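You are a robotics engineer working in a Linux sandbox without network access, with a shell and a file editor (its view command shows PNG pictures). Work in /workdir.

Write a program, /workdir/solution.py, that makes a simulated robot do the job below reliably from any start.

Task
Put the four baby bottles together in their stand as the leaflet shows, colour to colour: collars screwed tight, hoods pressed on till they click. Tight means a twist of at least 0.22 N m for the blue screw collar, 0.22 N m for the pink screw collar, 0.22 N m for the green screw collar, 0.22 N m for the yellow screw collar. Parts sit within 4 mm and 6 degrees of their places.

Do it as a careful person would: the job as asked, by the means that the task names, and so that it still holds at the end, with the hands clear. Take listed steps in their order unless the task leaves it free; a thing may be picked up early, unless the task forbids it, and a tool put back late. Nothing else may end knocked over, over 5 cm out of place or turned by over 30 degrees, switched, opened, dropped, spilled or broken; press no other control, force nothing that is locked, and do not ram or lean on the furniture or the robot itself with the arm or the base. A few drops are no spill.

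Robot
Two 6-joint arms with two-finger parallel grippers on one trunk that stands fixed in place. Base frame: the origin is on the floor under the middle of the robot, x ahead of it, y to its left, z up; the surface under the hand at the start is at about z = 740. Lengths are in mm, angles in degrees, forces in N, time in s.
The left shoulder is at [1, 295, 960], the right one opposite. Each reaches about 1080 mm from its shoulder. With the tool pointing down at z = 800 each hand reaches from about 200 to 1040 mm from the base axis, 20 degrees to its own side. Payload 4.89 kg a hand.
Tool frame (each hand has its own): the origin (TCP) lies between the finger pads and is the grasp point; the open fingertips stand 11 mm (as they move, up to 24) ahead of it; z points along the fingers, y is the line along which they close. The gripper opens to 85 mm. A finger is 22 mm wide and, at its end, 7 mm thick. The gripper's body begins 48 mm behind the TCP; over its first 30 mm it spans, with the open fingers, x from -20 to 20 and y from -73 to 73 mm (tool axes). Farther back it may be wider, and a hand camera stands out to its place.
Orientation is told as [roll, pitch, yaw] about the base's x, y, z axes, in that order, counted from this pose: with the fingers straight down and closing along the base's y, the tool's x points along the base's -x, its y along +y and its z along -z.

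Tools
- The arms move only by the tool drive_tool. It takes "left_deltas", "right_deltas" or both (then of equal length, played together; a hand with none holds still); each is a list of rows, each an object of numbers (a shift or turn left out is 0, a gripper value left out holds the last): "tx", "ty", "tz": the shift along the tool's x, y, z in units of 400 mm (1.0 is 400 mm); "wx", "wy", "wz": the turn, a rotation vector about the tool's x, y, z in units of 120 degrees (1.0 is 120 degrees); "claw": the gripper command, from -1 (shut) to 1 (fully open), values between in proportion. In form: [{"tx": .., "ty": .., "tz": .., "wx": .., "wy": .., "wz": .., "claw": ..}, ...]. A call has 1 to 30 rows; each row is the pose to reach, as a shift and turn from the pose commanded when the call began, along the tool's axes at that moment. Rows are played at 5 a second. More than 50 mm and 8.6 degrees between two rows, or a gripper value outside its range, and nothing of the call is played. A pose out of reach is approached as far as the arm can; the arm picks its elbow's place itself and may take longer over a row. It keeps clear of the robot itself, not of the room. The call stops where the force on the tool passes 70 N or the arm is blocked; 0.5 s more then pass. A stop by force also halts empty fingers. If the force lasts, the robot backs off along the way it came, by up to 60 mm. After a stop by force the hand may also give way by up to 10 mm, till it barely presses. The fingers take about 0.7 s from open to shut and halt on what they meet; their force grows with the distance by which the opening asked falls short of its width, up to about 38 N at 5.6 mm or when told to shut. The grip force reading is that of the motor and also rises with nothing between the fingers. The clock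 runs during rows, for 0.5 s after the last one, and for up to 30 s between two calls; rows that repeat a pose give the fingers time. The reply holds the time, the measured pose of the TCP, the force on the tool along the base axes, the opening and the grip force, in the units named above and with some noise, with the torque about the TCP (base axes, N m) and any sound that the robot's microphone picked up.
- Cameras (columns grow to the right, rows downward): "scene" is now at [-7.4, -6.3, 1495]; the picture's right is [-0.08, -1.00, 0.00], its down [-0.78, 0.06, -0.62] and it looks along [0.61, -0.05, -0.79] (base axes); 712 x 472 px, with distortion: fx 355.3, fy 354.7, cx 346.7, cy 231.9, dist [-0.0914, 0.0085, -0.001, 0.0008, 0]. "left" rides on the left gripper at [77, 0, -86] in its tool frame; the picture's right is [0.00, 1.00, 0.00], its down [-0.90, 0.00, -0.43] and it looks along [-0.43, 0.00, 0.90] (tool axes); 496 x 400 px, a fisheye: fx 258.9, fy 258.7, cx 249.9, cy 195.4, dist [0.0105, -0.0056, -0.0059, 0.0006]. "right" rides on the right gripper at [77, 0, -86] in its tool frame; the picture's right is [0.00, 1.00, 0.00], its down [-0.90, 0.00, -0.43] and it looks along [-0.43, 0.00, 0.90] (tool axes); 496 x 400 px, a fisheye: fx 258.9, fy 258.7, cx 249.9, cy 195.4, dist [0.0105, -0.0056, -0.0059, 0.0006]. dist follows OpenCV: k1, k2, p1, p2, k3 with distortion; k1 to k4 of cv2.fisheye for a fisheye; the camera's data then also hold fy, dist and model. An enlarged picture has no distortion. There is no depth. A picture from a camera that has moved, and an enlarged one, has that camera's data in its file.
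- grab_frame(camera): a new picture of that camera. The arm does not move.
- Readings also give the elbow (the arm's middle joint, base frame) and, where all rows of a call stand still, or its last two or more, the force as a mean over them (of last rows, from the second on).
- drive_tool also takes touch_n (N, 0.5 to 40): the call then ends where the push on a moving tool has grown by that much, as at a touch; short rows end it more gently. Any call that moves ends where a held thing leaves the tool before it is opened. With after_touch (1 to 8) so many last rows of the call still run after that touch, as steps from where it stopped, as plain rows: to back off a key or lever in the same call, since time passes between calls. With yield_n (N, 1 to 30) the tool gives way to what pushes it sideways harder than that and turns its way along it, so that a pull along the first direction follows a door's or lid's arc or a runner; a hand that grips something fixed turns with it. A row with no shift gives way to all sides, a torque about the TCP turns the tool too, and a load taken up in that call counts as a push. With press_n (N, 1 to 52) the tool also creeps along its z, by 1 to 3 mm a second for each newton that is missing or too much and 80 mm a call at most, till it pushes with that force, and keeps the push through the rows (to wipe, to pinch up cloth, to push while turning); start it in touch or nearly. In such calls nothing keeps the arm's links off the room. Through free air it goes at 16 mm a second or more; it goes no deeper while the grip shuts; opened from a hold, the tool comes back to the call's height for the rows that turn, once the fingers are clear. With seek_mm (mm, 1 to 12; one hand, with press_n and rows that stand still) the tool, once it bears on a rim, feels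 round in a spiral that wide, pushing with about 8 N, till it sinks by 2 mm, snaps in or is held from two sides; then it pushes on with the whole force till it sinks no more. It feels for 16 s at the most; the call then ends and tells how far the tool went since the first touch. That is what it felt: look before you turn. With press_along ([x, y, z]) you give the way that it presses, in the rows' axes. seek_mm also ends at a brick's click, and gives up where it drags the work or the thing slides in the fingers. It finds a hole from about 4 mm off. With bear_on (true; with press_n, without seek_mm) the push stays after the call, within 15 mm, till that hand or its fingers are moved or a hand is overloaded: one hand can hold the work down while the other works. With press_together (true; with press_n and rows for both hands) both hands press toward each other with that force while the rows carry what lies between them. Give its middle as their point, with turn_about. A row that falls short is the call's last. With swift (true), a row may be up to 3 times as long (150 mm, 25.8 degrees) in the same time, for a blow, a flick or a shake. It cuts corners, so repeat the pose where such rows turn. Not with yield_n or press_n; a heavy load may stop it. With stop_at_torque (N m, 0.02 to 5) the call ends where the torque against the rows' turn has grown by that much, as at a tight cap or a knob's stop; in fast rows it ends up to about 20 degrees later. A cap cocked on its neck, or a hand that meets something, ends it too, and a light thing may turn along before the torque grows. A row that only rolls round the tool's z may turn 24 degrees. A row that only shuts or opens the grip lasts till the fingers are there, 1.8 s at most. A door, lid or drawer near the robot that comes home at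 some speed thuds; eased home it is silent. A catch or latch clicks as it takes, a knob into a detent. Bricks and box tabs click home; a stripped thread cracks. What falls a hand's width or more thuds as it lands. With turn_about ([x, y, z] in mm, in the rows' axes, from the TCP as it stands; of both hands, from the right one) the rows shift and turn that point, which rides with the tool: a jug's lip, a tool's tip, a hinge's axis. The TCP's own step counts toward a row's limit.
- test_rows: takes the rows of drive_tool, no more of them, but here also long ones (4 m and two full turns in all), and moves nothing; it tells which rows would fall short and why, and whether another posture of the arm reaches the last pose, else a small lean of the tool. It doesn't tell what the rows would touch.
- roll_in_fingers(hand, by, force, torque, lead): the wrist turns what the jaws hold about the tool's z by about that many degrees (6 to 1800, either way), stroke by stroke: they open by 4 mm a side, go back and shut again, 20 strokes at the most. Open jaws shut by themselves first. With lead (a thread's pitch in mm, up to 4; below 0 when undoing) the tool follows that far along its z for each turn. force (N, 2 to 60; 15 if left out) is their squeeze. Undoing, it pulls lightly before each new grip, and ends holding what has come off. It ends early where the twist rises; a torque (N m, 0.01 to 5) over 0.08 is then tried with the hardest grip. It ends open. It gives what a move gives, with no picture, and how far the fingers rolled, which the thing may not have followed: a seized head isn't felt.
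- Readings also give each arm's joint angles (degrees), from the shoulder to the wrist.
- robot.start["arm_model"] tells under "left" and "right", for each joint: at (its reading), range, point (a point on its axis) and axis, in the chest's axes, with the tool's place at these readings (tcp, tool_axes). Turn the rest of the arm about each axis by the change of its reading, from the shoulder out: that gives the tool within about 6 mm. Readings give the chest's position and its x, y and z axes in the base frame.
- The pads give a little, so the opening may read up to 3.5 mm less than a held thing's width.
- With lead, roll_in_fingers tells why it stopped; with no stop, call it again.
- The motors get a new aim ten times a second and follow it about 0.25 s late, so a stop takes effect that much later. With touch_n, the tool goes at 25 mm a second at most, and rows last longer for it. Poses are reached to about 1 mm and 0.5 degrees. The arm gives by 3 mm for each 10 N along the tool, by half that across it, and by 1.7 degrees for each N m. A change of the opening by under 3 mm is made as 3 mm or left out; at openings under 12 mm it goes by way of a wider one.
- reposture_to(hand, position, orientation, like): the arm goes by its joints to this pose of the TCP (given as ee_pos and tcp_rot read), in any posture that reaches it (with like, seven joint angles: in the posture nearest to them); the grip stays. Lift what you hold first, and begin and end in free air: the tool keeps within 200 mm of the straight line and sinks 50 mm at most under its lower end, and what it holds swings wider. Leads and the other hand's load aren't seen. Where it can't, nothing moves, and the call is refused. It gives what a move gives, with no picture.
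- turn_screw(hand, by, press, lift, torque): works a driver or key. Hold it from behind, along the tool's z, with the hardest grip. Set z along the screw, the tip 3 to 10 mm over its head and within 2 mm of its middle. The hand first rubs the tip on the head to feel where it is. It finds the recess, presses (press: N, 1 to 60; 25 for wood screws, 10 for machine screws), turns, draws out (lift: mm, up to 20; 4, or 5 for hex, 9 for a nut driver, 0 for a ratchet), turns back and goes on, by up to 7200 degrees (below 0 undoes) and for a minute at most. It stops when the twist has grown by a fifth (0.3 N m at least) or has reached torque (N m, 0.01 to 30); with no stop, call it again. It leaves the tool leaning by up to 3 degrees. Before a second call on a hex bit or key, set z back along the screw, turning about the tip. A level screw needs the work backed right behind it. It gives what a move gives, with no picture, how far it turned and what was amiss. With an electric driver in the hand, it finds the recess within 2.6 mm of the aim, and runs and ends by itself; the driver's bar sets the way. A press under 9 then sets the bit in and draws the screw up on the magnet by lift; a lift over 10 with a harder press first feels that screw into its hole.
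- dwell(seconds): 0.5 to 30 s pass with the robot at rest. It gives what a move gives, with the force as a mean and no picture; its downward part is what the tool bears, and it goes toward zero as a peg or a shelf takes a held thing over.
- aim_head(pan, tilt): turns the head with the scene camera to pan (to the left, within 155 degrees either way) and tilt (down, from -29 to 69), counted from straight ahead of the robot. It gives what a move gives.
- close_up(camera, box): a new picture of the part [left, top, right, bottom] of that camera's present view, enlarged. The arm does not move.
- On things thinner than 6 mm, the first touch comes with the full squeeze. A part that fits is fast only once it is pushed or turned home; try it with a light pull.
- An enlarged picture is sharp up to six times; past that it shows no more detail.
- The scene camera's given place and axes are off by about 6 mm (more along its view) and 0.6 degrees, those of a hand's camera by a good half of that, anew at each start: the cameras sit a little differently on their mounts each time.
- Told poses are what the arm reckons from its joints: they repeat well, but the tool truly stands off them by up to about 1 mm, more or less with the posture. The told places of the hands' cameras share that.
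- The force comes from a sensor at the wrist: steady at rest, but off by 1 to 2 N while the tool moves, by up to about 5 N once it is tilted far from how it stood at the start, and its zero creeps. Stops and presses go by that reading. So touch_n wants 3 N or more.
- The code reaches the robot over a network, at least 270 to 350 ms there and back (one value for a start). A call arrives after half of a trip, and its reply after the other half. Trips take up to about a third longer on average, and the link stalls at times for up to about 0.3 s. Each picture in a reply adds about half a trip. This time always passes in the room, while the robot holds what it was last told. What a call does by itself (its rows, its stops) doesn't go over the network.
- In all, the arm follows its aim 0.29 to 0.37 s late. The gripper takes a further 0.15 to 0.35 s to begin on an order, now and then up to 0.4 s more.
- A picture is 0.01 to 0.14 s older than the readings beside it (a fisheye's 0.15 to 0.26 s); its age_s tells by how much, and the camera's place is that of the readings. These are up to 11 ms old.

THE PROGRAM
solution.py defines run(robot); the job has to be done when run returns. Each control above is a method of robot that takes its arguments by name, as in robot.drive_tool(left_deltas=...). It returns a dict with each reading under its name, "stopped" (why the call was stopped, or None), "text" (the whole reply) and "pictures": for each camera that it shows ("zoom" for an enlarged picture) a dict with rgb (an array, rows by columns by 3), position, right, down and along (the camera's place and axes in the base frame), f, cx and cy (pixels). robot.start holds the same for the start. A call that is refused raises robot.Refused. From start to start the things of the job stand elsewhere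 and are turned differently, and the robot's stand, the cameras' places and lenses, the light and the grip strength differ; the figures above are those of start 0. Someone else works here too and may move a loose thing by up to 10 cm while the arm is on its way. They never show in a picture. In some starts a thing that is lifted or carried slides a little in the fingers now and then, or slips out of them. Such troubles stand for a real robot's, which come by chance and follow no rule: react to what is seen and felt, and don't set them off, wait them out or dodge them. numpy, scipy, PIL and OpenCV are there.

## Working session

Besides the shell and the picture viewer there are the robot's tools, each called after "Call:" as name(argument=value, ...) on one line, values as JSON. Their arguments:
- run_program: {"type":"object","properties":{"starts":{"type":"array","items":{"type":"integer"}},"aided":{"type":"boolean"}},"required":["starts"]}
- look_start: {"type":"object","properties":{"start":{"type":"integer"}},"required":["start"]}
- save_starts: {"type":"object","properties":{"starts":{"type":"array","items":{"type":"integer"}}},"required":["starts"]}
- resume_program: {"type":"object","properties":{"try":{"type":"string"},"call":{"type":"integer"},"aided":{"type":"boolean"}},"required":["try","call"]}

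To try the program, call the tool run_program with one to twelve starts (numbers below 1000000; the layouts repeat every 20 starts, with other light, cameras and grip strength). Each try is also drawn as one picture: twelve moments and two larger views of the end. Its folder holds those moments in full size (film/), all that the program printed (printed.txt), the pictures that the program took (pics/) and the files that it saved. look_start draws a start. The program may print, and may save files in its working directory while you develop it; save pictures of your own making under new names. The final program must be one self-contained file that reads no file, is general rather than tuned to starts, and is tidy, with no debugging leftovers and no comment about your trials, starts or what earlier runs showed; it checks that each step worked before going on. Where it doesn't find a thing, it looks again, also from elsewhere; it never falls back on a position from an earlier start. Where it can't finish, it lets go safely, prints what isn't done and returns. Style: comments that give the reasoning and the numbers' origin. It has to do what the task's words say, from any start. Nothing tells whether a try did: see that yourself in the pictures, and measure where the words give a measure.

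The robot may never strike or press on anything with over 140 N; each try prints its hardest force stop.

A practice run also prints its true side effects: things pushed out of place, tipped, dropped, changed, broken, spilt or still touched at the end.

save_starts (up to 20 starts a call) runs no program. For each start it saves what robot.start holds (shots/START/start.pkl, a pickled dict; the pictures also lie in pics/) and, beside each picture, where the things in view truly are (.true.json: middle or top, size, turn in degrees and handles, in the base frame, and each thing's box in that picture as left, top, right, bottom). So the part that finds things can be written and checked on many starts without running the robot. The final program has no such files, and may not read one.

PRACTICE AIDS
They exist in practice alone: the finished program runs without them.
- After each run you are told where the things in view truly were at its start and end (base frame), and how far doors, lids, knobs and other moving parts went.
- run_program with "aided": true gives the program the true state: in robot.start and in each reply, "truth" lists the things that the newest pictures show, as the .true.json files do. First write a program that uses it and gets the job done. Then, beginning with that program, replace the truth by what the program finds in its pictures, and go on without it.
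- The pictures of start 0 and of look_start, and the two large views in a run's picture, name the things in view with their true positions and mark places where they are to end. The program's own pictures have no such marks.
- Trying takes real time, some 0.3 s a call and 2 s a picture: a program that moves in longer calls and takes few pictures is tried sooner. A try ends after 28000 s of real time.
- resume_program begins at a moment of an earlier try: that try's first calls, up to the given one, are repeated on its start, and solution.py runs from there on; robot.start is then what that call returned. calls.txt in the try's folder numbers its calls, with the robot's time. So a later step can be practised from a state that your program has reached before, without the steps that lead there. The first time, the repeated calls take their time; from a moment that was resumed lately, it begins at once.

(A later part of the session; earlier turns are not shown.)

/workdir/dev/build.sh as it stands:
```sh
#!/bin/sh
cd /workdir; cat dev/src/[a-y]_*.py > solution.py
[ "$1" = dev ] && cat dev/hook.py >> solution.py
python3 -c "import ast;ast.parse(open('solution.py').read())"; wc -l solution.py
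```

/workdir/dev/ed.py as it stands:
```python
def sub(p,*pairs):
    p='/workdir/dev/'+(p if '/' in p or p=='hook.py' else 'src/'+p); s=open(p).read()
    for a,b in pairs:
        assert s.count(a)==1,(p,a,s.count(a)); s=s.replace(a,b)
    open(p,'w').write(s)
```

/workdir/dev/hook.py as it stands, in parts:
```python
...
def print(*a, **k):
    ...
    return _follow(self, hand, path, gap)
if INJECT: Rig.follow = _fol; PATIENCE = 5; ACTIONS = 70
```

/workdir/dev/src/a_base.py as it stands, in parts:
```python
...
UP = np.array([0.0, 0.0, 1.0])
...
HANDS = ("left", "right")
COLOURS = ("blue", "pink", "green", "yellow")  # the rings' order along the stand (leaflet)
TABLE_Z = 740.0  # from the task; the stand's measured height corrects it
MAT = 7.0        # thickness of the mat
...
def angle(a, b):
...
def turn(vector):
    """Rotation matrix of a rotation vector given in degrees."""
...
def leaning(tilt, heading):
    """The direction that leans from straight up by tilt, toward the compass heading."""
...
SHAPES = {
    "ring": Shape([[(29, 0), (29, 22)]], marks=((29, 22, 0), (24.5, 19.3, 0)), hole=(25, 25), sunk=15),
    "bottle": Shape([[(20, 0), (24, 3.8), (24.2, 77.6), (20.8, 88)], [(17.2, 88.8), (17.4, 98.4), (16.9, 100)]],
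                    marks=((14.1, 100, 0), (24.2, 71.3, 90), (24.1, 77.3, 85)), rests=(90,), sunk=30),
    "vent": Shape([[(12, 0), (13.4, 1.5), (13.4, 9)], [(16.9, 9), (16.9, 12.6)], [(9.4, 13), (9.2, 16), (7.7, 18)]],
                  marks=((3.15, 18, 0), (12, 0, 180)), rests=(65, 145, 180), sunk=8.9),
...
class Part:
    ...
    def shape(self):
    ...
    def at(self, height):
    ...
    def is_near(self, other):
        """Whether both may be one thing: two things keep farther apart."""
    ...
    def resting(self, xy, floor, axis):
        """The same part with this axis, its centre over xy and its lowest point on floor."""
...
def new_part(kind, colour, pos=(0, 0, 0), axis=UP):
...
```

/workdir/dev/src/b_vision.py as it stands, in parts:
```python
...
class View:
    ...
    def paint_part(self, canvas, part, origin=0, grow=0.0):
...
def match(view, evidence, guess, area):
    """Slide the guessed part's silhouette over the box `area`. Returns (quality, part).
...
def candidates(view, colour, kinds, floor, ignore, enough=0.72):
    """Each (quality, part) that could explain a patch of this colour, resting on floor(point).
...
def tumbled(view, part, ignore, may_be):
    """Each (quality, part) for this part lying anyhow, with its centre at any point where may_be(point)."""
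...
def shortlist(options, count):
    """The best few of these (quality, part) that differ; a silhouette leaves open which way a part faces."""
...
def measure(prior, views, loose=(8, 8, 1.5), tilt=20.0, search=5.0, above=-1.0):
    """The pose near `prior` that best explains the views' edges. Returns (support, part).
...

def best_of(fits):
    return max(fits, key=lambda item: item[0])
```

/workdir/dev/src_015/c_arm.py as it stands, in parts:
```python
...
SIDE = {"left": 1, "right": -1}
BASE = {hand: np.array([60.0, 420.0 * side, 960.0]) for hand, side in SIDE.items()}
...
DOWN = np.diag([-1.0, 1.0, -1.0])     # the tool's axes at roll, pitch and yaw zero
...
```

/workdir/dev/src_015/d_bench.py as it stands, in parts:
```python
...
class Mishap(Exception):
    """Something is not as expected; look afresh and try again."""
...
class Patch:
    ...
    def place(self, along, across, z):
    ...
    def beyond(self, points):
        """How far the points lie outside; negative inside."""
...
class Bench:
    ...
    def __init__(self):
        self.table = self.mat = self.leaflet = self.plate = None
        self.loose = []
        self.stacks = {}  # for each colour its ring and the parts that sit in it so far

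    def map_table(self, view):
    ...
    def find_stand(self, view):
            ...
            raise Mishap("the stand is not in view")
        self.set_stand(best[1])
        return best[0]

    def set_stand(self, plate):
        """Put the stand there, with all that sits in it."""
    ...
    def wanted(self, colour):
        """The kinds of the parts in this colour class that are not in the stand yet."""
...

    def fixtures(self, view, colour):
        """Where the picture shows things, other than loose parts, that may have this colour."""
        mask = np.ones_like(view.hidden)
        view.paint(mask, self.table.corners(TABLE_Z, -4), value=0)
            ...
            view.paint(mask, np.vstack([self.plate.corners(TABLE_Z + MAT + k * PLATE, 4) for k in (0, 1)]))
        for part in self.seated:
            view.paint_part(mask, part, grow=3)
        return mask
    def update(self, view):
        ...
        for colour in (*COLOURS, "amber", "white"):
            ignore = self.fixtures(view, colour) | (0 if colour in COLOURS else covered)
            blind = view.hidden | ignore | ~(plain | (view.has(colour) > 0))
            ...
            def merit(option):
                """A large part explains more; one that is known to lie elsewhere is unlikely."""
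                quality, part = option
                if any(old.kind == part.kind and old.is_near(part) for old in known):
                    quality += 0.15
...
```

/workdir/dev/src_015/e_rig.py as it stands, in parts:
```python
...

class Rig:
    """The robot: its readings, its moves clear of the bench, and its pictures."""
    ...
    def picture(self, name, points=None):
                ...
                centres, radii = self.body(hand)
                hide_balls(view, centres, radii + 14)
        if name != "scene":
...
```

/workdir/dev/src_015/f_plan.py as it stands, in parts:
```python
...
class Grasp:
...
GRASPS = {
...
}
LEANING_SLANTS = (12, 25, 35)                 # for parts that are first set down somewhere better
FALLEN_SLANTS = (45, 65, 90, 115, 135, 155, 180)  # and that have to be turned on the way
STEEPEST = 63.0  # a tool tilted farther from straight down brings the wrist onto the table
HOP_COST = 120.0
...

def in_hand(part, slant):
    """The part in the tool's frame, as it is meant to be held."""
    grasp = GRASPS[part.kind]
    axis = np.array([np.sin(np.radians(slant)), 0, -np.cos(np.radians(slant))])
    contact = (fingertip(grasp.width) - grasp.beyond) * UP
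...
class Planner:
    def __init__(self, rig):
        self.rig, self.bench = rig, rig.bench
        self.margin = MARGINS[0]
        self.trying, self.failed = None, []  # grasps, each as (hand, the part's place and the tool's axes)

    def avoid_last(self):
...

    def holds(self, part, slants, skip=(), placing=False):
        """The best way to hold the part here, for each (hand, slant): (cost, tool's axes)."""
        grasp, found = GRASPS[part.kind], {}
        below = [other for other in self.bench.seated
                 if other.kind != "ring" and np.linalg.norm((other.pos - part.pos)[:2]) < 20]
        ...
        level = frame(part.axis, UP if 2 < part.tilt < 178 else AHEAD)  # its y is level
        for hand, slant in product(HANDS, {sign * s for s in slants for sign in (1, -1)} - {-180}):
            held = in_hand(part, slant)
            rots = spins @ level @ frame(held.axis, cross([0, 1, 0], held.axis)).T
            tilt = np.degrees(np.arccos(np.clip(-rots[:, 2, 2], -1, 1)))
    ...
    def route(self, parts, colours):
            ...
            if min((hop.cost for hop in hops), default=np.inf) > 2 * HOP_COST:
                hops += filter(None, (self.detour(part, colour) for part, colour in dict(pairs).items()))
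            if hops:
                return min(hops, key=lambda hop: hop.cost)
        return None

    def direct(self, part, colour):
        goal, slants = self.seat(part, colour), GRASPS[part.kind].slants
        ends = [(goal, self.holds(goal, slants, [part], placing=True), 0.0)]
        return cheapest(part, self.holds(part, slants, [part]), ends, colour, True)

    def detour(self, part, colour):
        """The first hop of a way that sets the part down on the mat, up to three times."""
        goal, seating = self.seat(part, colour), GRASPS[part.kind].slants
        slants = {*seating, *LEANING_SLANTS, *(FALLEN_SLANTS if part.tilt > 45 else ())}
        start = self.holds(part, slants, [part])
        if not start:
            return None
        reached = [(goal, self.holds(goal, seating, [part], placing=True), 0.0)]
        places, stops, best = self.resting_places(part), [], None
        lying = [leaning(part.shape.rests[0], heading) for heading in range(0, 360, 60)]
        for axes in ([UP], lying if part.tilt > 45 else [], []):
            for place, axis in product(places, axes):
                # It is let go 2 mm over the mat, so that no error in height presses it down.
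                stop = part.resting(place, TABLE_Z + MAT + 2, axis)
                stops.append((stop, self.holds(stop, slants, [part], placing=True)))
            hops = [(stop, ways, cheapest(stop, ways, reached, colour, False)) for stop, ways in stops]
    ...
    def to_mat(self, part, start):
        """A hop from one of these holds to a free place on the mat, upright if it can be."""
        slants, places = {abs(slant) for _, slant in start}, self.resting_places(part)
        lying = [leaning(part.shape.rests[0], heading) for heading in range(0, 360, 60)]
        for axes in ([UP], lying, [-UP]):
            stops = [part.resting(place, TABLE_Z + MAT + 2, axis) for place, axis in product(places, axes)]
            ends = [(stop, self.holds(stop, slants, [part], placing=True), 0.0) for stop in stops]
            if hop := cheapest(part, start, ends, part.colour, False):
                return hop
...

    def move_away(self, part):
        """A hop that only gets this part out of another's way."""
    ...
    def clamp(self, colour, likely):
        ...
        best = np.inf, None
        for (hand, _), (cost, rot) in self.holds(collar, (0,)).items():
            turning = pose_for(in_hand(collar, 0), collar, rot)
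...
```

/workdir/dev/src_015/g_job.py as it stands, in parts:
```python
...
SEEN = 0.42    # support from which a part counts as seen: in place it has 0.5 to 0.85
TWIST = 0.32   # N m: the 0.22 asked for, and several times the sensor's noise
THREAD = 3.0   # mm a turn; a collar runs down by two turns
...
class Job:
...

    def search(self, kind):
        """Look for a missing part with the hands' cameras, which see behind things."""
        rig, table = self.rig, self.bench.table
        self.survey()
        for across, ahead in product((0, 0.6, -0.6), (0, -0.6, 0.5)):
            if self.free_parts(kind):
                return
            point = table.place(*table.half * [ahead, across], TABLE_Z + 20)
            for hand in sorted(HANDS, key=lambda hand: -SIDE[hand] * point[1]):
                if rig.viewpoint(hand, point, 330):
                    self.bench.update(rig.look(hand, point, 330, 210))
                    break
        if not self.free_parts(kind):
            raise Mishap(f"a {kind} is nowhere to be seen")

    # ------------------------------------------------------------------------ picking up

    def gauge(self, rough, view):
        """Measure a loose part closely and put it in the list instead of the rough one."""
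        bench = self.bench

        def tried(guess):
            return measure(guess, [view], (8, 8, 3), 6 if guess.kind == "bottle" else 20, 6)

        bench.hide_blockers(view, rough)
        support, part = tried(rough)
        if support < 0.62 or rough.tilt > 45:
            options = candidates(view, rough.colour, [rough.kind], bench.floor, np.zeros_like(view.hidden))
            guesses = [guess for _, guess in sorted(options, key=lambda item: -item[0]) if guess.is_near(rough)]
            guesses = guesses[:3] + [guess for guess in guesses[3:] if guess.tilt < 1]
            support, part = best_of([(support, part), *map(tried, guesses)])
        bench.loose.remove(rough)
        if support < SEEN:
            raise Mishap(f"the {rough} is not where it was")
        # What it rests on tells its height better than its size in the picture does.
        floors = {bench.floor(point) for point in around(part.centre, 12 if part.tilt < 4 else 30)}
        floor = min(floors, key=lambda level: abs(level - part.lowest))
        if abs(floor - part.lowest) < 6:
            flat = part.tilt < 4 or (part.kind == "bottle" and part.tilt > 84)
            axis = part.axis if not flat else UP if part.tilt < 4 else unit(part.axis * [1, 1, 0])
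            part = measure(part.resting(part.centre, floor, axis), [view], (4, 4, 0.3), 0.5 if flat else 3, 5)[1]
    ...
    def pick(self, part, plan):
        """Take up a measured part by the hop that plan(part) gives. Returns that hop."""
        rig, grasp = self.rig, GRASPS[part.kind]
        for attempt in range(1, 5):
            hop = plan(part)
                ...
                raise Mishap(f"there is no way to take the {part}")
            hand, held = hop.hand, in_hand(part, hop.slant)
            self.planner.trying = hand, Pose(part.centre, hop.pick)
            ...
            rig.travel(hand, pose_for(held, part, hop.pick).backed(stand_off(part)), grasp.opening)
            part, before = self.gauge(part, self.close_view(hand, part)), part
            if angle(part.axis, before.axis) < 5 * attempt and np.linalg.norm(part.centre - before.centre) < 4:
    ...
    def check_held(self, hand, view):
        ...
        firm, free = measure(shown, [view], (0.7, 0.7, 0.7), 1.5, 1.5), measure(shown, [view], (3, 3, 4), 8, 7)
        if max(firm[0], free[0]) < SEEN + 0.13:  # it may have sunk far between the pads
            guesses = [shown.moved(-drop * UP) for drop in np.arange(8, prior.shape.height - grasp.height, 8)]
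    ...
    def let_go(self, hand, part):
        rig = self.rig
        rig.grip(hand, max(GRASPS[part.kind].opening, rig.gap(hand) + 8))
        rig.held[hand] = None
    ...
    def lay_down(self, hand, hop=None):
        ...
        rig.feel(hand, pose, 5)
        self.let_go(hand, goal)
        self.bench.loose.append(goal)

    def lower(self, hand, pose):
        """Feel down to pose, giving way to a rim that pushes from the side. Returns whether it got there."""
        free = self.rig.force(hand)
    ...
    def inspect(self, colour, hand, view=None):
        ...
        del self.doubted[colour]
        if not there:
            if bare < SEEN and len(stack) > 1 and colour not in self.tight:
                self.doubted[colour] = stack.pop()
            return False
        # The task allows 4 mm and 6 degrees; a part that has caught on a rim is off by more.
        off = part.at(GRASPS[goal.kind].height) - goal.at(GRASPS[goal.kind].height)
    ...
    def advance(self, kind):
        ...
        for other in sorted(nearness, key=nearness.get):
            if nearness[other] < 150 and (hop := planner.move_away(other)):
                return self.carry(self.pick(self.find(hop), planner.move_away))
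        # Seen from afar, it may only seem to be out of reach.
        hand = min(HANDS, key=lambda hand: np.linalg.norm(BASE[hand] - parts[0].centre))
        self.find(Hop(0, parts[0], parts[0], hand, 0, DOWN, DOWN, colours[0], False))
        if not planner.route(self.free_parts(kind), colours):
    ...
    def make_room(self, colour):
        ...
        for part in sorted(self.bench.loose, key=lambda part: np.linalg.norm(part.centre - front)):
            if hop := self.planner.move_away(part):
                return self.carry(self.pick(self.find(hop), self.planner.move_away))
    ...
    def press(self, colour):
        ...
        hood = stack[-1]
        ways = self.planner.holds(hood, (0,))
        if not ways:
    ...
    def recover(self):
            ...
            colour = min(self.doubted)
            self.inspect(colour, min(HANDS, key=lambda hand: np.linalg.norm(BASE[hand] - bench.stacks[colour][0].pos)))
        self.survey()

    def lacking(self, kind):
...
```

```bash
cd /workdir && cat > /tmp/e1.py <<'EOF'
exec(open('/workdir/dev/ed.py').read())
sub('d_bench.py',
('''        self.loose = []
        self.stacks = {}''','''        self.loose = []
        self.refuted = []  # parts that a closer look did not find where they seemed to be
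        self.stacks = {}'''),
('''        self.set_stand(best[1])
        return best[0]
''','''        self.set_stand(best[1])
'''),
('''    def fixtures(self, view, colour):
        """Where the picture shows things, other than loose parts, that may have this colour."""
''','''    def missing(self, kind):
        """A part of this kind for each colour class that has one neither in the stand nor known to be loose."""
        known = Counter((part.kind, part.colour) for part in self.loose)
        return [new_part(kind, colour) for colour in (*COLOURS, "amber", "white")
                if self.wanted(colour).count(kind) > known[kind, colour]]

    def refute(self, part):
        self.loose = [other for other in self.loose if other is not part]
        self.refuted.append(part)
        raise Mishap(f"the {part} is not where it was")

    def fixtures(self, view, colour, parts):
        """Where the picture shows these parts, or fixed things that may have this colour."""
'''),
('''        for part in self.seated:
            view.paint_part(mask, part, grow=3)''','''        for part in parts:
            view.paint_part(mask, part, grow=3)'''),
('self.fixtures(view, colour) |','self.fixtures(view, colour, self.seated) |'),
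('''                """A large part explains more; one that is known to lie elsewhere is unlikely."""
                quality, part = option
''','''                """A large part explains more; one that was refuted, or is known to lie elsewhere, is unlikely."""
                quality, part = option
                quality -= 0.2 * sum(old.colour == colour and old.is_near(part) for old in self.refuted)
                quality -= self.table.beyond(part.centre) > 0
'''))
sub('e_rig.py',
('hide_balls(view, centres, radii + 14)','hide_balls(view, centres, radii + np.where(radii > 50, 26, 14))  # the joints\' caps stand out'))
sub('f_plan.py',
('''LEANING_SLANTS = (12, 25, 35)                 # for parts that are first set down somewhere better
FALLEN_SLANTS = (45, 65, 90, 115, 135, 155, 180)  # and that have to be turned on the way
''','''FLANGE = Grasp(1.5, 4.5, 31, 45, 29, 0.5, (), 0.09)  # slanting pads meet a teat's flange before its body
LEANING_SLANTS = (12, 25, 35)                       # for parts that are first set down somewhere better
FALLEN_SLANTS = (45, 55, 62, *range(75, 181, 15))   # and for those that have to be turned on the way
'''),
('''def in_hand(part, slant):
    """The part in the tool's frame, as it is meant to be held."""
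    grasp = GRASPS[part.kind]
''','''def grasp_of(part, slant):
    return FLANGE if part.kind == "teat" and abs(slant) > 15 else GRASPS[part.kind]


def both_hands(slants):
    """Each way (hand, slant) to hold a part with one of these slants."""
    return list(product(HANDS, sorted({sign * slant for slant in slants for sign in (1, -1)} - {-180})))


def any_way(part):
    """Each way to hold a part that is not bound for its seat yet."""
    return both_hands({*GRASPS[part.kind].slants, *LEANING_SLANTS, *(FALLEN_SLANTS if part.tilt > 30 else ())})


def in_hand(part, slant):
    """The part in the tool's frame, as it is meant to be held."""
    grasp = grasp_of(part, slant)
'''),
('''    def holds(self, part, slants, skip=(), placing=False):
        """The best way to hold the part here, for each (hand, slant): (cost, tool's axes)."""
        grasp, found = GRASPS[part.kind], {}
''','''    def holds(self, part, ways, skip=(), placing=False):
        """The best hold on the part here, for each of the ways (hand, slant) that has one: (cost, tool's axes)."""
        found = {}
'''),
('''        for hand, slant in product(HANDS, {sign * s for s in slants for sign in (1, -1)} - {-180}):
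            held = in_hand(part, slant)
''','''        for hand, slant in ways:
            if abs(abs(slant) - part.tilt) > STEEPEST:
                continue
            grasp, held = grasp_of(part, slant), in_hand(part, slant)
'''),
('''                hops += filter(None, (self.detour(part, colour) for part, colour in dict(pairs).items()))
            if hops:''','''                hops += filter(None, (self.detour(part, colour) for part, colour in dict(pairs).items()))
            # What cannot be stood up in one go is turned as far as it can be, and looked at again.
            hops = hops or [replace(hop, colour=colour) for part, colour in dict(pairs).items()
                            if part.tilt > 45 and (hop := self.to_mat(part, self.holds(part, any_way(part), [part])))]
            if hops:'''),
('''        goal, slants = self.seat(part, colour), GRASPS[part.kind].slants
        ends = [(goal, self.holds(goal, slants, [part], placing=True), 0.0)]
        return cheapest(part, self.holds(part, slants, [part]), ends, colour, True)
''','''        goal, start = self.seat(part, colour), self.holds(part, both_hands(GRASPS[part.kind].slants), [part])
        return cheapest(part, start, [(goal, self.holds(goal, start, [part], placing=True), 0.0)], colour, True)
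'''),
('''        goal, seating = self.seat(part, colour), GRASPS[part.kind].slants
        slants = {*seating, *LEANING_SLANTS, *(FALLEN_SLANTS if part.tilt > 45 else ())}
        start = self.holds(part, slants, [part])
        if not start:
            return None
        reached = [(goal, self.holds(goal, seating, [part], placing=True), 0.0)]
        places, stops, best = self.resting_places(part), [], None
        lying = [leaning(part.shape.rests[0], heading) for heading in range(0, 360, 60)]
        for axes in ([UP], lying if part.tilt > 45 else [], []):
''','''        goal, start = self.seat(part, colour), self.holds(part, any_way(part), [part])
        if not start:
            return None
        reached = [(goal, self.holds(goal, both_hands(GRASPS[part.kind].slants), [part], placing=True), 0.0)]
        places, stops, best = self.resting_places(part), [], None
        # Only a bottle is sure to stay as it is laid down.
        lying = [leaning(90, heading) for heading in range(0, 360, 60) if part.kind == "bottle" and part.tilt > 45]
        for axes in ([UP], lying, []):
'''),
('stops.append((stop, self.holds(stop, slants, [part], placing=True)))','stops.append((stop, self.holds(stop, any_way(part), [part], placing=True)))'),
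('''        """A hop from one of these holds to a free place on the mat, upright if it can be."""
        slants, places = {abs(slant) for _, slant in start}, self.resting_places(part)
        lying = [leaning(part.shape.rests[0], heading) for heading in range(0, 360, 60)]
        for axes in ([UP], lying, [-UP]):
            stops = [part.resting(place, TABLE_Z + MAT + 2, axis) for place, axis in product(places, axes)]
            ends = [(stop, self.holds(stop, slants, [part], placing=True), 0.0) for stop in stops]
''','''        """A hop from one of these holds to a free place on the mat, as nearly upright as it can be.

        A squat part that is let go leaning, or from a few mm up, drops onto its bottom.
        """
        places = self.resting_places(part)
        for tilt, drop in product((0, 90) if part.kind == "bottle" else (0, *range(30, 181, 15)), (2, 9)):
            # Its top points no farther off than sideways, so that a hand can take it from that end next.
            axes = [leaning(tilt, heading) for heading in range(90, 271, 45)] if tilt else [UP]
            stops = [part.resting(place, TABLE_Z + MAT + drop, axis) for place, axis in product(places, axes)]
            ends = [(stop, self.holds(stop, start, [part], placing=True), 0.0) for stop in stops]
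'''),
('''        self.margin = MARGINS[0]
        return self.to_mat(part, self.holds(part, {0, *LEANING_SLANTS, *(FALLEN_SLANTS if part.tilt > 45 else ())}, [part]))
''','''        for self.margin in margins:
            if hop := self.to_mat(part, self.holds(part, any_way(part), [part])):
                return hop
        return None
'''),
('def move_away(self, part):','def move_away(self, part, margins=MARGINS):'),
('in self.holds(collar, (0,)).items():','in self.holds(collar, both_hands([0])).items():'))
sub('g_job.py',
('ways = self.planner.holds(hood, (0,))','ways = self.planner.holds(hood, both_hands([0]))'),
('if nearness[other] < 150 and (hop := planner.move_away(other)):','if nearness[other] < 150 and (hop := planner.move_away(other, MARGINS[:1])):'),
('if hop := self.planner.move_away(part):','if hop := self.planner.move_away(part, MARGINS[:1]):'))
EOF
python3 /tmp/e1.py
cat > dev/t22.py <<'EOF'
"""plans for fallen parts"""
exec(open('/workdir/dev/vlib.py').read())
cv2.setNumThreads(1)
v=loadv('016_start118',60); b=v.bench
class R:
    start=dict(pictures={})
rig=Rig(R,b); P=Planner(rig)
print(b.plate.centre,b.mat.centre,[str(p) for p in b.seated])
b.loose=[]
rng=np.random.default_rng(0)
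for kind in sys.argv[1:]:
    for tilt in SHAPES[kind].rests:
        for k in range(4):
            spot=P.resting_places(new_part(kind,'blue'))[k]; hd=rng.integers(360)
            p=new_part(kind,'blue').resting(spot,747,leaning(tilt,hd)); b.loose=[p]; t=time.time()
            h=P.route([p],['blue'])
            print(kind,tilt,spot[:2].round(),hd,'->',h and (h.hand,h.slant,'tooltilt %.0f'%angle(h.pick[:,2],-UP),'goal tilt %.0f low %.0f'%(h.goal.tilt,h.goal.lowest),h.final,round(h.cost)),P.margin,'%.1fs'%(time.time()-t),flush=True)
EOF
export OMP_NUM_THREADS=1; (timeout 500 python3 dev/t22.py vent teat > /tmp/a.txt 2>&1 &) ; timeout 500 python3 dev/t22.py collar hood; cat /tmp/a.txt
```

```text
[639.93 -90.02] [610. -90.] ['blue ring', 'blue bottle', 'pink ring', 'pink bottle', 'green ring', 'green bottle', 'yellow ring', 'yellow bottle']
collar 90 [485.   7.] 306 -> ('left', -45, 'tooltilt 45', 'goal tilt 0 low 749', False, 247) 2.5 2.2s
collar 90 [485. 157.] 229 -> ('left', 35, 'tooltilt 55', 'goal tilt 0 low 749', False, 240) 2.5 2.6s
collar 90 [635. 187.] 184 -> ('left', 45, 'tooltilt 45', 'goal tilt 0 low 749', False, 246) 2.5 2.2s
collar 90 [ 485. -233.] 97 -> ('right', -35, 'tooltilt 55', 'goal tilt 0 low 749', False, 239) 2.5 2.0s
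collar 110 [485.   7.] 110 -> ('left', 55, 'tooltilt 55', 'goal tilt 0 low 749', False, 259) 2.5 2.0s
collar 110 [485. 157.] 14 -> ('left', 62, 'tooltilt 48', 'goal tilt 0 low 756', False, 116) 2.5 2.8s
collar 110 [635. 187.] 27 -> ('left', 62, 'tooltilt 48', 'goal tilt 0 low 756', False, 114) 2.5 3.9s
collar 110 [ 485. -233.] 5 -> ('right', -75, 'tooltilt 35', 'goal tilt 30 low 749', False, 117) 2.5 4.2s
collar 180 [485.   7.] 63 -> ('left', -120, 'tooltilt 60', 'goal tilt 60 low 756', False, 147) 2.5 4.5s
collar 180 [485. 157.] 292 -> ('left', -120, 'tooltilt 60', 'goal tilt 60 low 756', False, 144) 2.5 4.2s
collar 180 [635. 187.] 233 -> ('left', -120, 'tooltilt 60', 'goal tilt 60 low 756', False, 148) 2.5 3.0s
collar 180 [ 485. -233.] 328 -> ('left', -120, 'tooltilt 60', 'goal tilt 60 low 756', False, 158) 2.5 3.8s
hood 90 [485.   7.] 181 -> ('left', 35, 'tooltilt 55', 'goal tilt 0 low 860', True, 92) 2.5 0.0s
hood 90 [485. 157.] 218 -> ('left', 35, 'tooltilt 55', 'goal tilt 0 low 860', True, 89) 2.5 0.0s
hood 90 [635. 187.] 349 -> ('left', -35, 'tooltilt 56', 'goal tilt 0 low 860', True, 118) 2.5 0.0s
hood 90 [ 485. -233.] 262 -> ('right', -35, 'tooltilt 55', 'goal tilt 0 low 860', True, 88) 2.5 0.0s
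hood 120 [485.   7.] 227 -> ('left', -62, 'tooltilt 58', 'goal tilt 30 low 749', False, 107) 2.5 5.9s
hood 120 [485. 157.] 195 -> ('left', 75, 'tooltilt 45', 'goal tilt 30 low 749', False, 105) 2.5 5.6s
hood 120 [635. 187.] 201 -> ('left', 75, 'tooltilt 45', 'goal tilt 30 low 749', False, 108) 2.5 3.9s
hood 120 [ 485. -233.] 336 -> ('right', -75, 'tooltilt 45', 'goal tilt 30 low 749', False, 109) 2.5 3.7s
hood 180 [485.   7.] 99 -> ('left', -120, 'tooltilt 60', 'goal tilt 60 low 749', False, 147) 2.5 3.7s
hood 180 [485. 157.] 293 -> ('left', -120, 'tooltilt 60', 'goal tilt 60 low 749', False, 144) 2.5 4.1s
hood 180 [635. 187.] 241 -> ('left', -120, 'tooltilt 60', 'goal tilt 60 low 749', False, 148) 2.5 4.4s
hood 180 [ 485. -233.] 0 -> ('left', -120, 'tooltilt 60', 'goal tilt 60 low 749', False, 158) 2.5 4.5s
[639.93 -90.02] [610. -90.] ['blue ring', 'blue bottle', 'pink ring', 'pink bottle', 'green ring', 'green bottle', 'yellow ring', 'yellow bottle']
vent 65 [485.   7.] 306 -> ('left', -25, 'tooltilt 40', 'goal tilt 0 low 749', False, 226) 2.5 1.9s
vent 65 [485. 157.] 229 -> ('left', 12, 'tooltilt 53', 'goal tilt 0 low 749', False, 219) 2.5 1.8s
vent 65 [635. 187.] 184 -> ('left', 25, 'tooltilt 40', 'goal tilt 0 low 749', False, 227) 2.5 1.8s
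vent 65 [ 485. -233.] 97 -> ('right', -12, 'tooltilt 53', 'goal tilt 0 low 749', False, 218) 2.5 2.0s
vent 145 [485.   7.] 110 -> ('right', -90, 'tooltilt 55', 'goal tilt 45 low 749', False, 124) 2.5 2.6s
vent 145 [485. 157.] 14 -> ('left', -90, 'tooltilt 55', 'goal tilt 45 low 749', False, 120) 2.5 2.4s
vent 145 [635. 187.] 27 -> ('left', -90, 'tooltilt 55', 'goal tilt 45 low 749', False, 124) 2.5 2.5s
vent 145 [ 485. -233.] 5 -> ('right', -120, 'tooltilt 25', 'goal tilt 75 low 749', False, 128) 2.5 2.6s
vent 180 [485.   7.] 63 -> ('left', 165, 'tooltilt 15', 'goal tilt 105 low 749', False, 155) 2.5 2.3s
vent 180 [485. 157.] 292 -> ('left', 165, 'tooltilt 15', 'goal tilt 105 low 749', False, 153) 2.5 3.4s
vent 180 [635. 187.] 233 -> ('left', 165, 'tooltilt 15', 'goal tilt 105 low 749', False, 156) 2.5 3.9s
vent 180 [ 485. -233.] 328 -> ('right', 165, 'tooltilt 15', 'goal tilt 105 low 749', False, 153) 2.5 3.8s
teat 110 [485.   7.] 181 -> ('left', 62, 'tooltilt 48', 'goal tilt 0 low 756', False, 106) 2.5 4.3s
teat 110 [485. 157.] 218 -> ('left', 62, 'tooltilt 48', 'goal tilt 0 low 756', False, 104) 2.5 3.7s
teat 110 [635. 187.] 349 -> ('left', -62, 'tooltilt 48', 'goal tilt 30 low 749', False, 100) 2.5 4.8s
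teat 110 [ 485. -233.] 262 -> ('right', 62, 'tooltilt 48', 'goal tilt 0 low 756', False, 106) 2.5 4.0s
```

```bash
cd /workdir && cat > /tmp/e2.py <<'EOF'
exec(open('/workdir/dev/ed.py').read())
sub('d_bench.py',
('''    def refute(self, part):
        self.loose = [other for other in self.loose if other is not part]
        self.refuted.append(part)
        raise Mishap(''','''    def refute(self, part):
        """Note that this part is not there. Returns the mishap to raise."""
        self.loose = [other for other in self.loose if other is not part]
        self.refuted.append(part)
        return Mishap('''))
s=open('/workdir/dev/src/g_job.py').read()
a=s.index('    def search(self, kind):'); b=s.index('        # What it rests on tells its height')
s=s[:a]+'''    def search(self, kind):
        """Look for missing parts with the hands' cameras, which see onto the stand and behind things."""
        rig, bench = self.rig, self.bench
        looks = [(bench.plate.place(0, 0, TABLE_Z + 70), lean) for lean in (40, -40)]
        looks += [(bench.table.place(*bench.table.half * [ahead, across], TABLE_Z + 20), 0)
                  for across, ahead in product((0, 0.6, -0.6), (0, -0.6, 0.5))]
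        for point, lean in looks:
            if not bench.missing(kind):
                return
            like = turn([0, -lean, 0]) @ DOWN
            hands = [hand for hand in HANDS if rig.viewpoint(hand, point, 330, like, bench.seated)]
            if not hands:
                continue
            hand = max(hands, key=lambda hand: SIDE[hand] * point[1])
            view = rig.look(hand, point, 330, 210, like, bench.seated)
            for stray in bench.missing(kind) if lean else ():
                if found := self.spot(hand, view, stray, lambda centre: bench.plate.beyond(centre) < 25):
                    print(f"The {found} lies on the stand; taking it off.")
                    bench.loose.append(found)
                    self.carry(self.pick(found, self.planner.move_away))
                    return
            bench.update(view)
        bench.refuted = []  # one of them may have been right after all

    def spot(self, hand, view, part, may_be):
        """Find this part lying anyhow, on other things too, with its centre where may_be allows; or None."""
        alike = [other for other in self.bench.seated + self.bench.loose
                 if other.colour == part.colour and other is not part]
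        guesses = shortlist(tumbled(view, part, self.bench.fixtures(view, part.colour, alike), may_be), 5)
        fits = [measure(guess, [self.close_view(hand, guess, border=18)], (10, 10, 10), 15, 8) for guess in guesses]
        # With so many poses to choose from, some fit by chance, so more proof is wanted.
        return best_of([(PLAIN, None), *fits])[1]

    # ------------------------------------------------------------------------ picking up

    def gauge(self, hand, rough):
        """Measure a loose part closely and put it in the list instead of the rough one."""
        bench, view = self.bench, self.close_view(hand, rough)

        def tried(guess):
            return measure(guess, [view], (8, 8, 3), 6 if guess.kind == "bottle" else 20, 6)

        bench.hide_blockers(view, rough)
        support, part = tried(rough)
        if support < PLAIN + 0.1 or rough.tilt > 45:
            options = candidates(view, rough.colour, [rough.kind], bench.floor, np.zeros_like(view.hidden), 1)
            options = [(quality, guess) for quality, guess in options if guess.is_near(rough)]
            guesses = {*shortlist(options, 6), *(guess for _, guess in options if guess.tilt < 1)}
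            support, part = best_of([(support, part), *map(tried, guesses)])
        if support < SEEN + 0.06:
            view = self.close_view(hand, rough, border=45)
            if found := self.spot(hand, view, rough, lambda centre: np.linalg.norm(centre - rough.centre) < 70):
                part = found
            elif support < SEEN:
                raise bench.refute(rough)
            view = self.close_view(hand, part)
        bench.loose.remove(rough)
'''+s[b:]
open('/workdir/dev/src/g_job.py','w').write(s)
sub('g_job.py',
('''TWIST = 0.32 ''','''PLAIN = 0.54   # and from which no chance fit is to be feared
TWIST = 0.32 '''),
('''            raise Mishap(f"the {part} is not where it was")
        return self.gauge(rough, self.close_view(hop.hand, rough))''','''            raise self.bench.refute(part)
        return self.gauge(hop.hand, rough)'''),
('''        rig, grasp = self.rig, GRASPS[part.kind]
        for attempt in range(1, 5):''','''        rig = self.rig
        for attempt in range(1, 5):'''),
('hand, held = hop.hand, in_hand(part, hop.slant)','hand, grasp, held = hop.hand, grasp_of(part, hop.slant), in_hand(part, hop.slant)'),
('self.gauge(part, self.close_view(hand, part)), part','self.gauge(hand, part), part'),
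('''        self.let_go(hand, goal)
        self.bench.loose.append(goal)
''','''        self.let_go(hand, goal)
        # A part that was let go leaning counts as upright till it has been looked at.
        settled = goal if goal.kind == "bottle" else goal.resting(goal.centre, TABLE_Z + MAT, UP)
        self.bench.loose.append(settled)
'''),
('''        if not there:
            if bare < SEEN and len(stack) > 1 and colour not in self.tight:
                self.doubted[colour] = stack.pop()
            return False
''','''        if not there:
            return False
'''),
('''        if not self.free_parts(kind):
            self.search(kind)
        parts = self.free_parts(kind)
''','''        if not (parts := self.free_parts(kind)):
            raise Mishap(f"no {kind} is in view")
'''),
('''            self.inspect(colour, min(HANDS, key=lambda hand: np.linalg.norm(BASE[hand] - bench.stacks[colour][0].pos)))
        self.survey()
''','''            self.inspect(colour, nearer_hand(bench.stacks[colour][0].pos))
        self.survey()
        # What has fallen may lie in the way of the next part, so it is sought at once.
        self.search(next(filter(self.lacking, STEPS), STEPS[-1]))
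'''),
('''        hand = min(HANDS, key=lambda hand: np.linalg.norm(BASE[hand] - parts[0].centre))
        self.find(Hop(0, parts[0], parts[0], hand, 0,''','''        self.find(Hop(0, parts[0], parts[0], nearer_hand(parts[0].centre), 0,'''),
('''            hand = max(hands, key=lambda hand: SIDE[hand] * point[1])
''','''            hand = nearer_hand(point, hands)
'''),
("if max(firm[0], free[0]) < SEEN + 0.13:","if max(firm[0], free[0]) < PLAIN:"))
sub('e_rig.py',('''class Rig:''','''def nearer_hand(point, hands=HANDS):
    return min(hands, key=lambda hand: np.linalg.norm(BASE[hand] - point))


class Rig:'''))
EOF
python3 /tmp/e2.py
cat > dev/t23.py <<'EOF'
"""gauge regression: best fallen hypothesis against the true upright one"""
exec(open('/workdir/dev/vlib.py').read())
cv2.setNumThreads(1)
import re
lim=float(sys.argv[1])
for g in sys.argv[2:]:
  for f in sorted(glob.glob(f'/workdir/runs/{g}/log.txt')):
    r=f.split('/')[-2]; seen=set()
    for l in open(f):
        m=re.match(r'\d+ +m (\d+) tried (?:\w+ )?(vent|teat|collar|hood) \[(.*?)\] t([\d.]+) d \[(.*?)\] s([\d.]+)',l)
        if not m or m[1] in seen: continue
        seen.add(m[1])
        if float(m[6])>lim or float(m[4])>20: continue
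        v=loadv(r,int(m[1])); rough=[d for d in v.drawn if d[0]=='tried'][0][2]; b=v.bench; t=time.time()
        b.hide_blockers(v,rough)
        O=[o for o in candidates(v,rough.colour,[rough.kind],b.floor,np.zeros_like(v.hidden),1) if o[1].is_near(rough)]
        R=[measure(g,[v],(8,8,3),20,6) for g in shortlist(O,6)]
        F=[x for x in R if x[1].tilt>20]; s,p=best_of(F) if F else (0,rough)
        print(r[-3:],m[1],m[2],m[6],'fallen %.2f t%.0f  margin %.2f %.1fs'%(s,p.tilt,float(m[6])-s,time.time()-t),flush=True)
EOF
export OMP_NUM_THREADS=1; (timeout 540 python3 dev/t23.py 0.64 '015_start10*' > /tmp/a.txt 2>&1 &) ; timeout 540 python3 dev/t23.py 0.64 '015_start11*' '014*' > /tmp/b.txt 2>&1; sleep 5; cat /tmp/a.txt /tmp/b.txt | wc -l;  cat /tmp/a.txt /tmp/b.txt | sort -k9,9n | head -24
```

```text
48
113 141 hood 0.37 fallen 0.78 t91  margin -0.41 3.4s
102 134 hood 0.62 fallen 0.78 t170  margin -0.16 3.2s
103 70 teat 0.59 fallen 0.69 t141  margin -0.10 2.7s
103 120 hood 0.64 fallen 0.70 t169  margin -0.06 3.9s
111 139 hood 0.64 fallen 0.62 t174  margin 0.02 3.0s
100 146 hood 0.64 fallen 0.61 t179  margin 0.03 3.6s
101 60 teat 0.64 fallen 0.60 t141  margin 0.04 2.0s
111 76 teat 0.63 fallen 0.58 t139  margin 0.05 2.5s
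109 49 vent 0.06 fallen 0.00 t0  margin 0.06 0.0s
106 43 vent 0.07 fallen 0.00 t0  margin 0.07 0.0s
106 89 teat 0.63 fallen 0.56 t139  margin 0.07 2.4s
100 79 teat 0.08 fallen 0.00 t0  margin 0.08 0.0s
110 123 hood 0.55 fallen 0.43 t114  margin 0.12 4.4s
108 134 hood 0.60 fallen 0.47 t113  margin 0.13 3.5s
111 132 hood 0.58 fallen 0.45 t111  margin 0.13 2.8s
101 75 teat 0.55 fallen 0.41 t135  margin 0.14 2.4s
105 144 hood 0.47 fallen 0.33 t111  margin 0.14 3.0s
115 136 hood 0.61 fallen 0.45 t111  margin 0.16 3.1s
111 133 hood 0.63 fallen 0.46 t126  margin 0.17 3.1s
106 134 hood 0.64 fallen 0.46 t111  margin 0.18 3.3s
105 145 hood 0.50 fallen 0.30 t130  margin 0.20 3.7s
106 152 hood 0.61 fallen 0.41 t109  margin 0.20 3.4s
103 121 hood 0.62 fallen 0.41 t84  margin 0.21 4.4s
115 130 hood 0.63 fallen 0.42 t90  margin 0.21 3.4s
```

```bash
cd /workdir && cat > dev/t24.py <<'EOF'
exec(open('/workdir/dev/vlib.py').read())
cv2.setNumThreads(1)
ims=[]
for a in sys.argv[1:]:
    r,n=a.split(':'); v=loadv('*start'+r,int(n)); rough=[d for d in v.drawn if d[0]=='tried'][0][2]; b=v.bench; b.hide_blockers(v,rough)
    O=[o for o in candidates(v,rough.colour,[rough.kind],b.floor,np.zeros_like(v.hidden),1) if o[1].is_near(rough)]
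    G=shortlist(O,6); Q={id(p):q for q,p in O}
    R=[(*measure(g,[v],(8,8,3),20,6),Q[id(g)]) for g in G]+[(*measure(rough,[v],(8,8,3),20,6),0)]
    print(a,' | '.join('q%.2f t%d low%.0f s%.2f'%(q,p.tilt,p.lowest,s) for s,p,q in R))
    F=best_of([x for x in R if x[1].tilt>20]); U=best_of([x for x in R if x[1].tilt<=20] or R)
    ims+= [crop(v,rough,draw(v,[U[1]]),pad=1.25,out=300),crop(v,rough,draw(v,[F[1]]),pad=1.25,out=300)]
sheet(ims,4)
EOF
export OMP_NUM_THREADS=1; timeout 300 python3 dev/t24.py 102:134 103:70 103:120 111:139
```

```text
102:134 q0.92 t11 low739 s0.61 | q0.68 t169 low724 s0.78 | q0.66 t122 low738 s0.37 | q0.66 t92 low737 s0.36 | q0.64 t78 low734 s0.36 | q0.64 t121 low740 s0.36 | q0.00 t11 low739 s0.62
103:70 q0.89 t1 low746 s0.59 | q0.51 t140 low724 s0.69 | q0.50 t135 low729 s0.36 | q0.45 t128 low731 s0.34 | q0.42 t140 low725 s0.65 | q0.37 t125 low734 s0.34 | q0.00 t1 low746 s0.59
103:120 q0.91 t12 low737 s0.64 | q0.64 t169 low724 s0.70 | q0.64 t124 low737 s0.41 | q0.62 t87 low742 s0.38 | q0.61 t87 low742 s0.40 | q0.61 t123 low738 s0.39 | q0.00 t12 low737 s0.64
111:139 q0.84 t12 low739 s0.64 | q0.66 t124 low738 s0.39 | q0.64 t174 low731 s0.62 | q0.64 t125 low734 s0.42 | q0.64 t125 low735 s0.41 | q0.63 t81 low740 s0.39 | q0.00 t11 low740 s0.64
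```

View /workdir/dev/v.png

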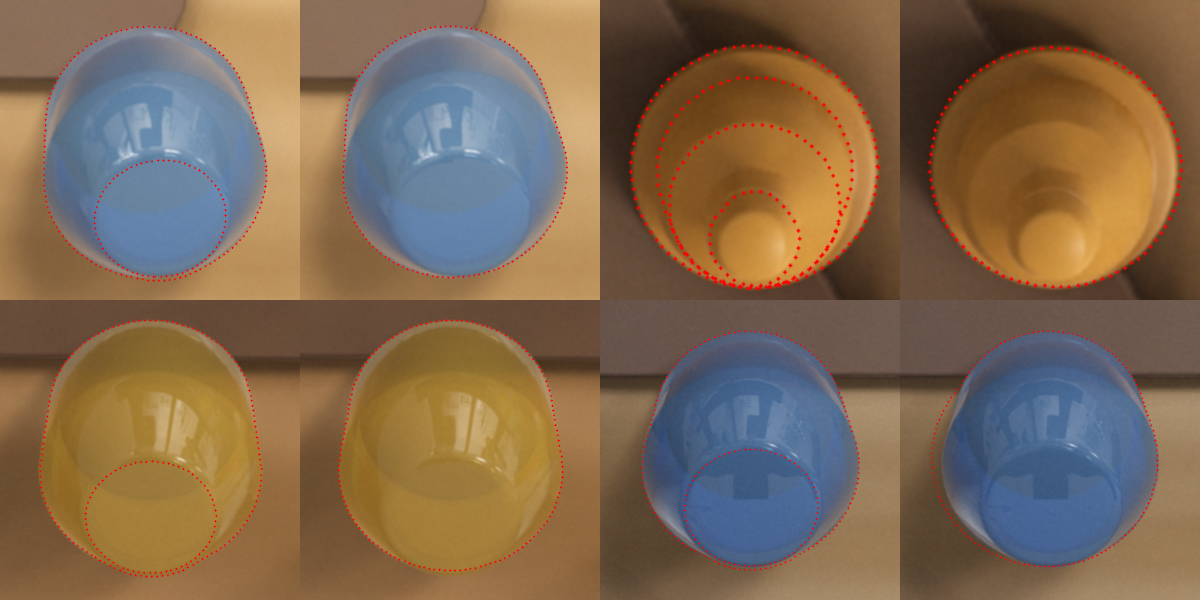

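```bash
cd /workdir && cat > /tmp/e3.py <<'EOF'
exec(open('/workdir/dev/ed.py').read())
sub('b_vision.py',
('''def best_of(fits):''','''def discounted(support, part):
    """A fit of a loose part, with less support the less likely its pose is.

    Turned over, a part shows few inner edges, so its outline alone may fit well; but
    such a mirror image mostly has to lie deeper than the table.
    """
    return support - 0.04 * (part.tilt > 45) - 0.03 * max(TABLE_Z - 4 - part.lowest, 0), part


def best_of(fits):'''))
sub('g_job.py',
('''            return measure(guess, [view], (8, 8, 3), 6 if guess.kind == "bottle" else 20, 6)
''','''            return discounted(*measure(guess, [view], (8, 8, 3), 6 if guess.kind == "bottle" else 20, 6))
'''),
('''        fits = [measure(guess, [self.close_view(hand, guess, border=18)], (10, 10, 10), 15, 8) for guess in guesses]
''','''        fits = [discounted(*measure(guess, [self.close_view(hand, guess, border=18)], (10, 10, 10), 15, 8))
                for guess in guesses]
'''),
('PLAIN = 0.54 ','PLAIN = 0.52 '),
('if support < PLAIN + 0.1 or rough.tilt > 45:','if support < PLAIN + 0.08 or rough.tilt > 45:'))
sub('/workdir/dev/t23.py'.replace('/workdir/dev/','./'),('R=[measure(g,[v],(8,8,3),20,6) for','R=[discounted(*measure(g,[v],(8,8,3),20,6)) for'))
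EOF
python3 /tmp/e3.py; export OMP_NUM_THREADS=1; (timeout 540 python3 dev/t23.py 0.66 '015_start10*' '013*' > /tmp/a.txt 2>&1 &) ; timeout 540 python3 dev/t23.py 0.66 '015_start11*' '014*' '016_start119' > /tmp/b.txt 2>&1; sleep 45; cat /tmp/a.txt /tmp/b.txt | wc -l;  cat /tmp/a.txt /tmp/b.txt | sort -k8,8g | head -12; python3 dev/st.py '015*' | grep tried
```

```text
73
100 146 hood 0.64 fallen 0.57 t179  margin 0.07 3.3s
100 147 hood 0.65 fallen 0.40 t173  margin 0.25 3.7s
100 68 teat 0.66 fallen 0.33 t138  margin 0.33 2.3s
100 79 teat 0.08 fallen 0.00 t0  margin 0.08 0.0s
101 121 hood 0.66 fallen 0.46 t169  margin 0.20 3.7s
101 133 hood 0.66 fallen 0.40 t125  margin 0.26 4.4s
101 60 teat 0.64 fallen 0.40 t141  margin 0.24 2.0s
101 65 teat 0.65 fallen 0.39 t141  margin 0.26 2.1s
101 70 teat 0.65 fallen 0.31 t138  margin 0.34 2.1s
101 75 teat 0.55 fallen 0.31 t123  margin 0.24 2.7s
102 134 hood 0.62 fallen 0.38 t170  margin 0.24 3.8s
102 135 hood 0.59 fallen 0.33 t84  margin 0.26 3.8s
tried bottle           n106 s 0.49/0.72/0.81 (015_start113:17) tilt 0.00/0.30/89.90 dxy 0.00/0.57/4.44 err 0.10/0.71/2.00 ez -1.60/-0.50/1.30
tried collar           n 96 s 0.75/0.80/0.87 (015_start115:86) tilt 0.20/0.60/17.10 dxy 0.10/0.58/3.53 err 0.10/0.74/1.78 ez 0.10/1.10/1.80
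tried hood             n104 s 0.47/0.75/0.91 (015_start105:144) tilt 0.00/0.95/91.60 dxy 0.00/0.69/4.55 err 0.22/1.15/2.90 ez -1.60/0.15/1.50
tried teat             n102 s 0.08/0.70/0.75 (015_start100:79) tilt 0.00/0.40/23.00 dxy 0.10/1.27/10.60 err 0.10/1.06/2.20 ez -1.90/-0.60/1.10
tried vent             n110 s 0.06/0.74/0.80 (015_start109:49) tilt 0.00/0.30/34.60 dxy 0.10/0.57/6.15 err 0.14/1.06/2.69 ez -2.80/-1.05/0.30
short ('tried', 'teat') -0.60/-0.20/0.20
```

```bash
cd /workdir && cat /tmp/a.txt /tmp/b.txt | sort -k9,9g | head -8; export OMP_NUM_THREADS=1; grep -n "tried" runs/016_start118/log.txt | awk '$NF!=""' | grep -E "vent" | cut -c1-110 | tail -30 | awk 'NR%3==0'
```

```text
113 141 hood 0.37 fallen 0.74 t91  margin -0.37 3.4s
109 49 vent 0.06 fallen 0.00 t0  margin 0.06 0.0s
100 146 hood 0.64 fallen 0.57 t179  margin 0.07 3.3s
106 43 vent 0.07 fallen 0.00 t0  margin 0.07 0.0s
100 79 teat 0.08 fallen 0.00 t0  margin 0.08 0.0s
t14 66 teat 0.58 fallen 0.49 t123  margin 0.09 2.4s
t14 79 teat 0.60 fallen 0.49 t128  margin 0.11 4.4s
t14 87 teat 0.59 fallen 0.47 t128  margin 0.12 4.0s
402:729    m 122 tried vent [474.5 243.7 753.6] t11.2 d [ 0.4 -0.4  2. ] s0.38 ERR [ 1.5 -1.3 -2.4] tt180
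411:747    m 127 tried vent [472.9 245.1 750.6] t2.1 d [ 0.8  1.4 -5.4] s0.52 ERR [-0.1  0.1 -5.4] tt180
416:755    m 129 tried vent [472.6 246.6 752.8] t9.5 d [ 0.1 -0.   1.2] s0.41 ERR [-0.4  1.6 -3.2] tt180
425:774    m 134 tried vent [473.7 243.8 751.4] t1.7 d [ 1.3 -0.1 -4.6] s0.52 ERR [ 0.7 -1.2 -4.6] tt180
456:816    m 139 tried vent [479.4  75.4 751.6] t1.7 d [ 1.2 -0.9 -4.4] s0.51 ERR [ 0.4 -0.6 -4.4] tt180
461:820    m 140 tried vent [479.8  74.3 751.6] t3.6 d [ 1.6 -1.  -4.4] s0.49 ERR [ 0.8 -1.7 -4.4] tt180
492:859    m 145 tried vent [480.3  77.6 751.7] t3.4 d [ 0.8 -1.1 -3.7] s0.48 ERR [ 1.3 -1.4 -4.3] tt180
522:894    m 149 tried vent [479.6  76.5 751.9] t1.6 d [ 1.  -0.6 -4.1] s0.52 ERR [ 0.6 -0.5 -4.1] tt180
553:934    m 154 tried vent [479.2  76.  751.5] t1.5 d [ 1.3 -0.7 -4.5] s0.51 ERR [ 1.2 -1.  -4.5] tt180
558:938    m 155 tried vent [479.6  75.  751.7] t3.8 d [ 1.6 -1.  -4.3] s0.48 ERR [ 1.6 -2.  -4.3] tt180
```

```bash
cd /workdir && sed -i 's/PATIENCE = 5; ACTIONS = 70/PATIENCE = 5; ACTIONS = 75/' dev/hook.py && dev/build.sh dev && python3 dev/lint.py | head -20
```

```text
2197 solution.py
unused local smooth slopes
unused local gain slopes
unused local step axes_at
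unused local tried candidates
unused local inner hand_balls
unused local tip hand_balls
unused local spoke find_stand
unused local known missing
unused local blind update
unused local gone update
unused local home waypoints
unused local drop to_mat
unused local side survey
unused local colours free_parts
unused local pivot check_held
unused local step pull_tight
unused local held recover
unused globals {'os'}
unused methods []
long [679, 764, 1036, 2115, 2117, 2124, 2131, 2132, 2136, 2147, 2148, 2152, 2153, 2163, 2164, 2165, 2166, 2167, 2168, 2189]
```

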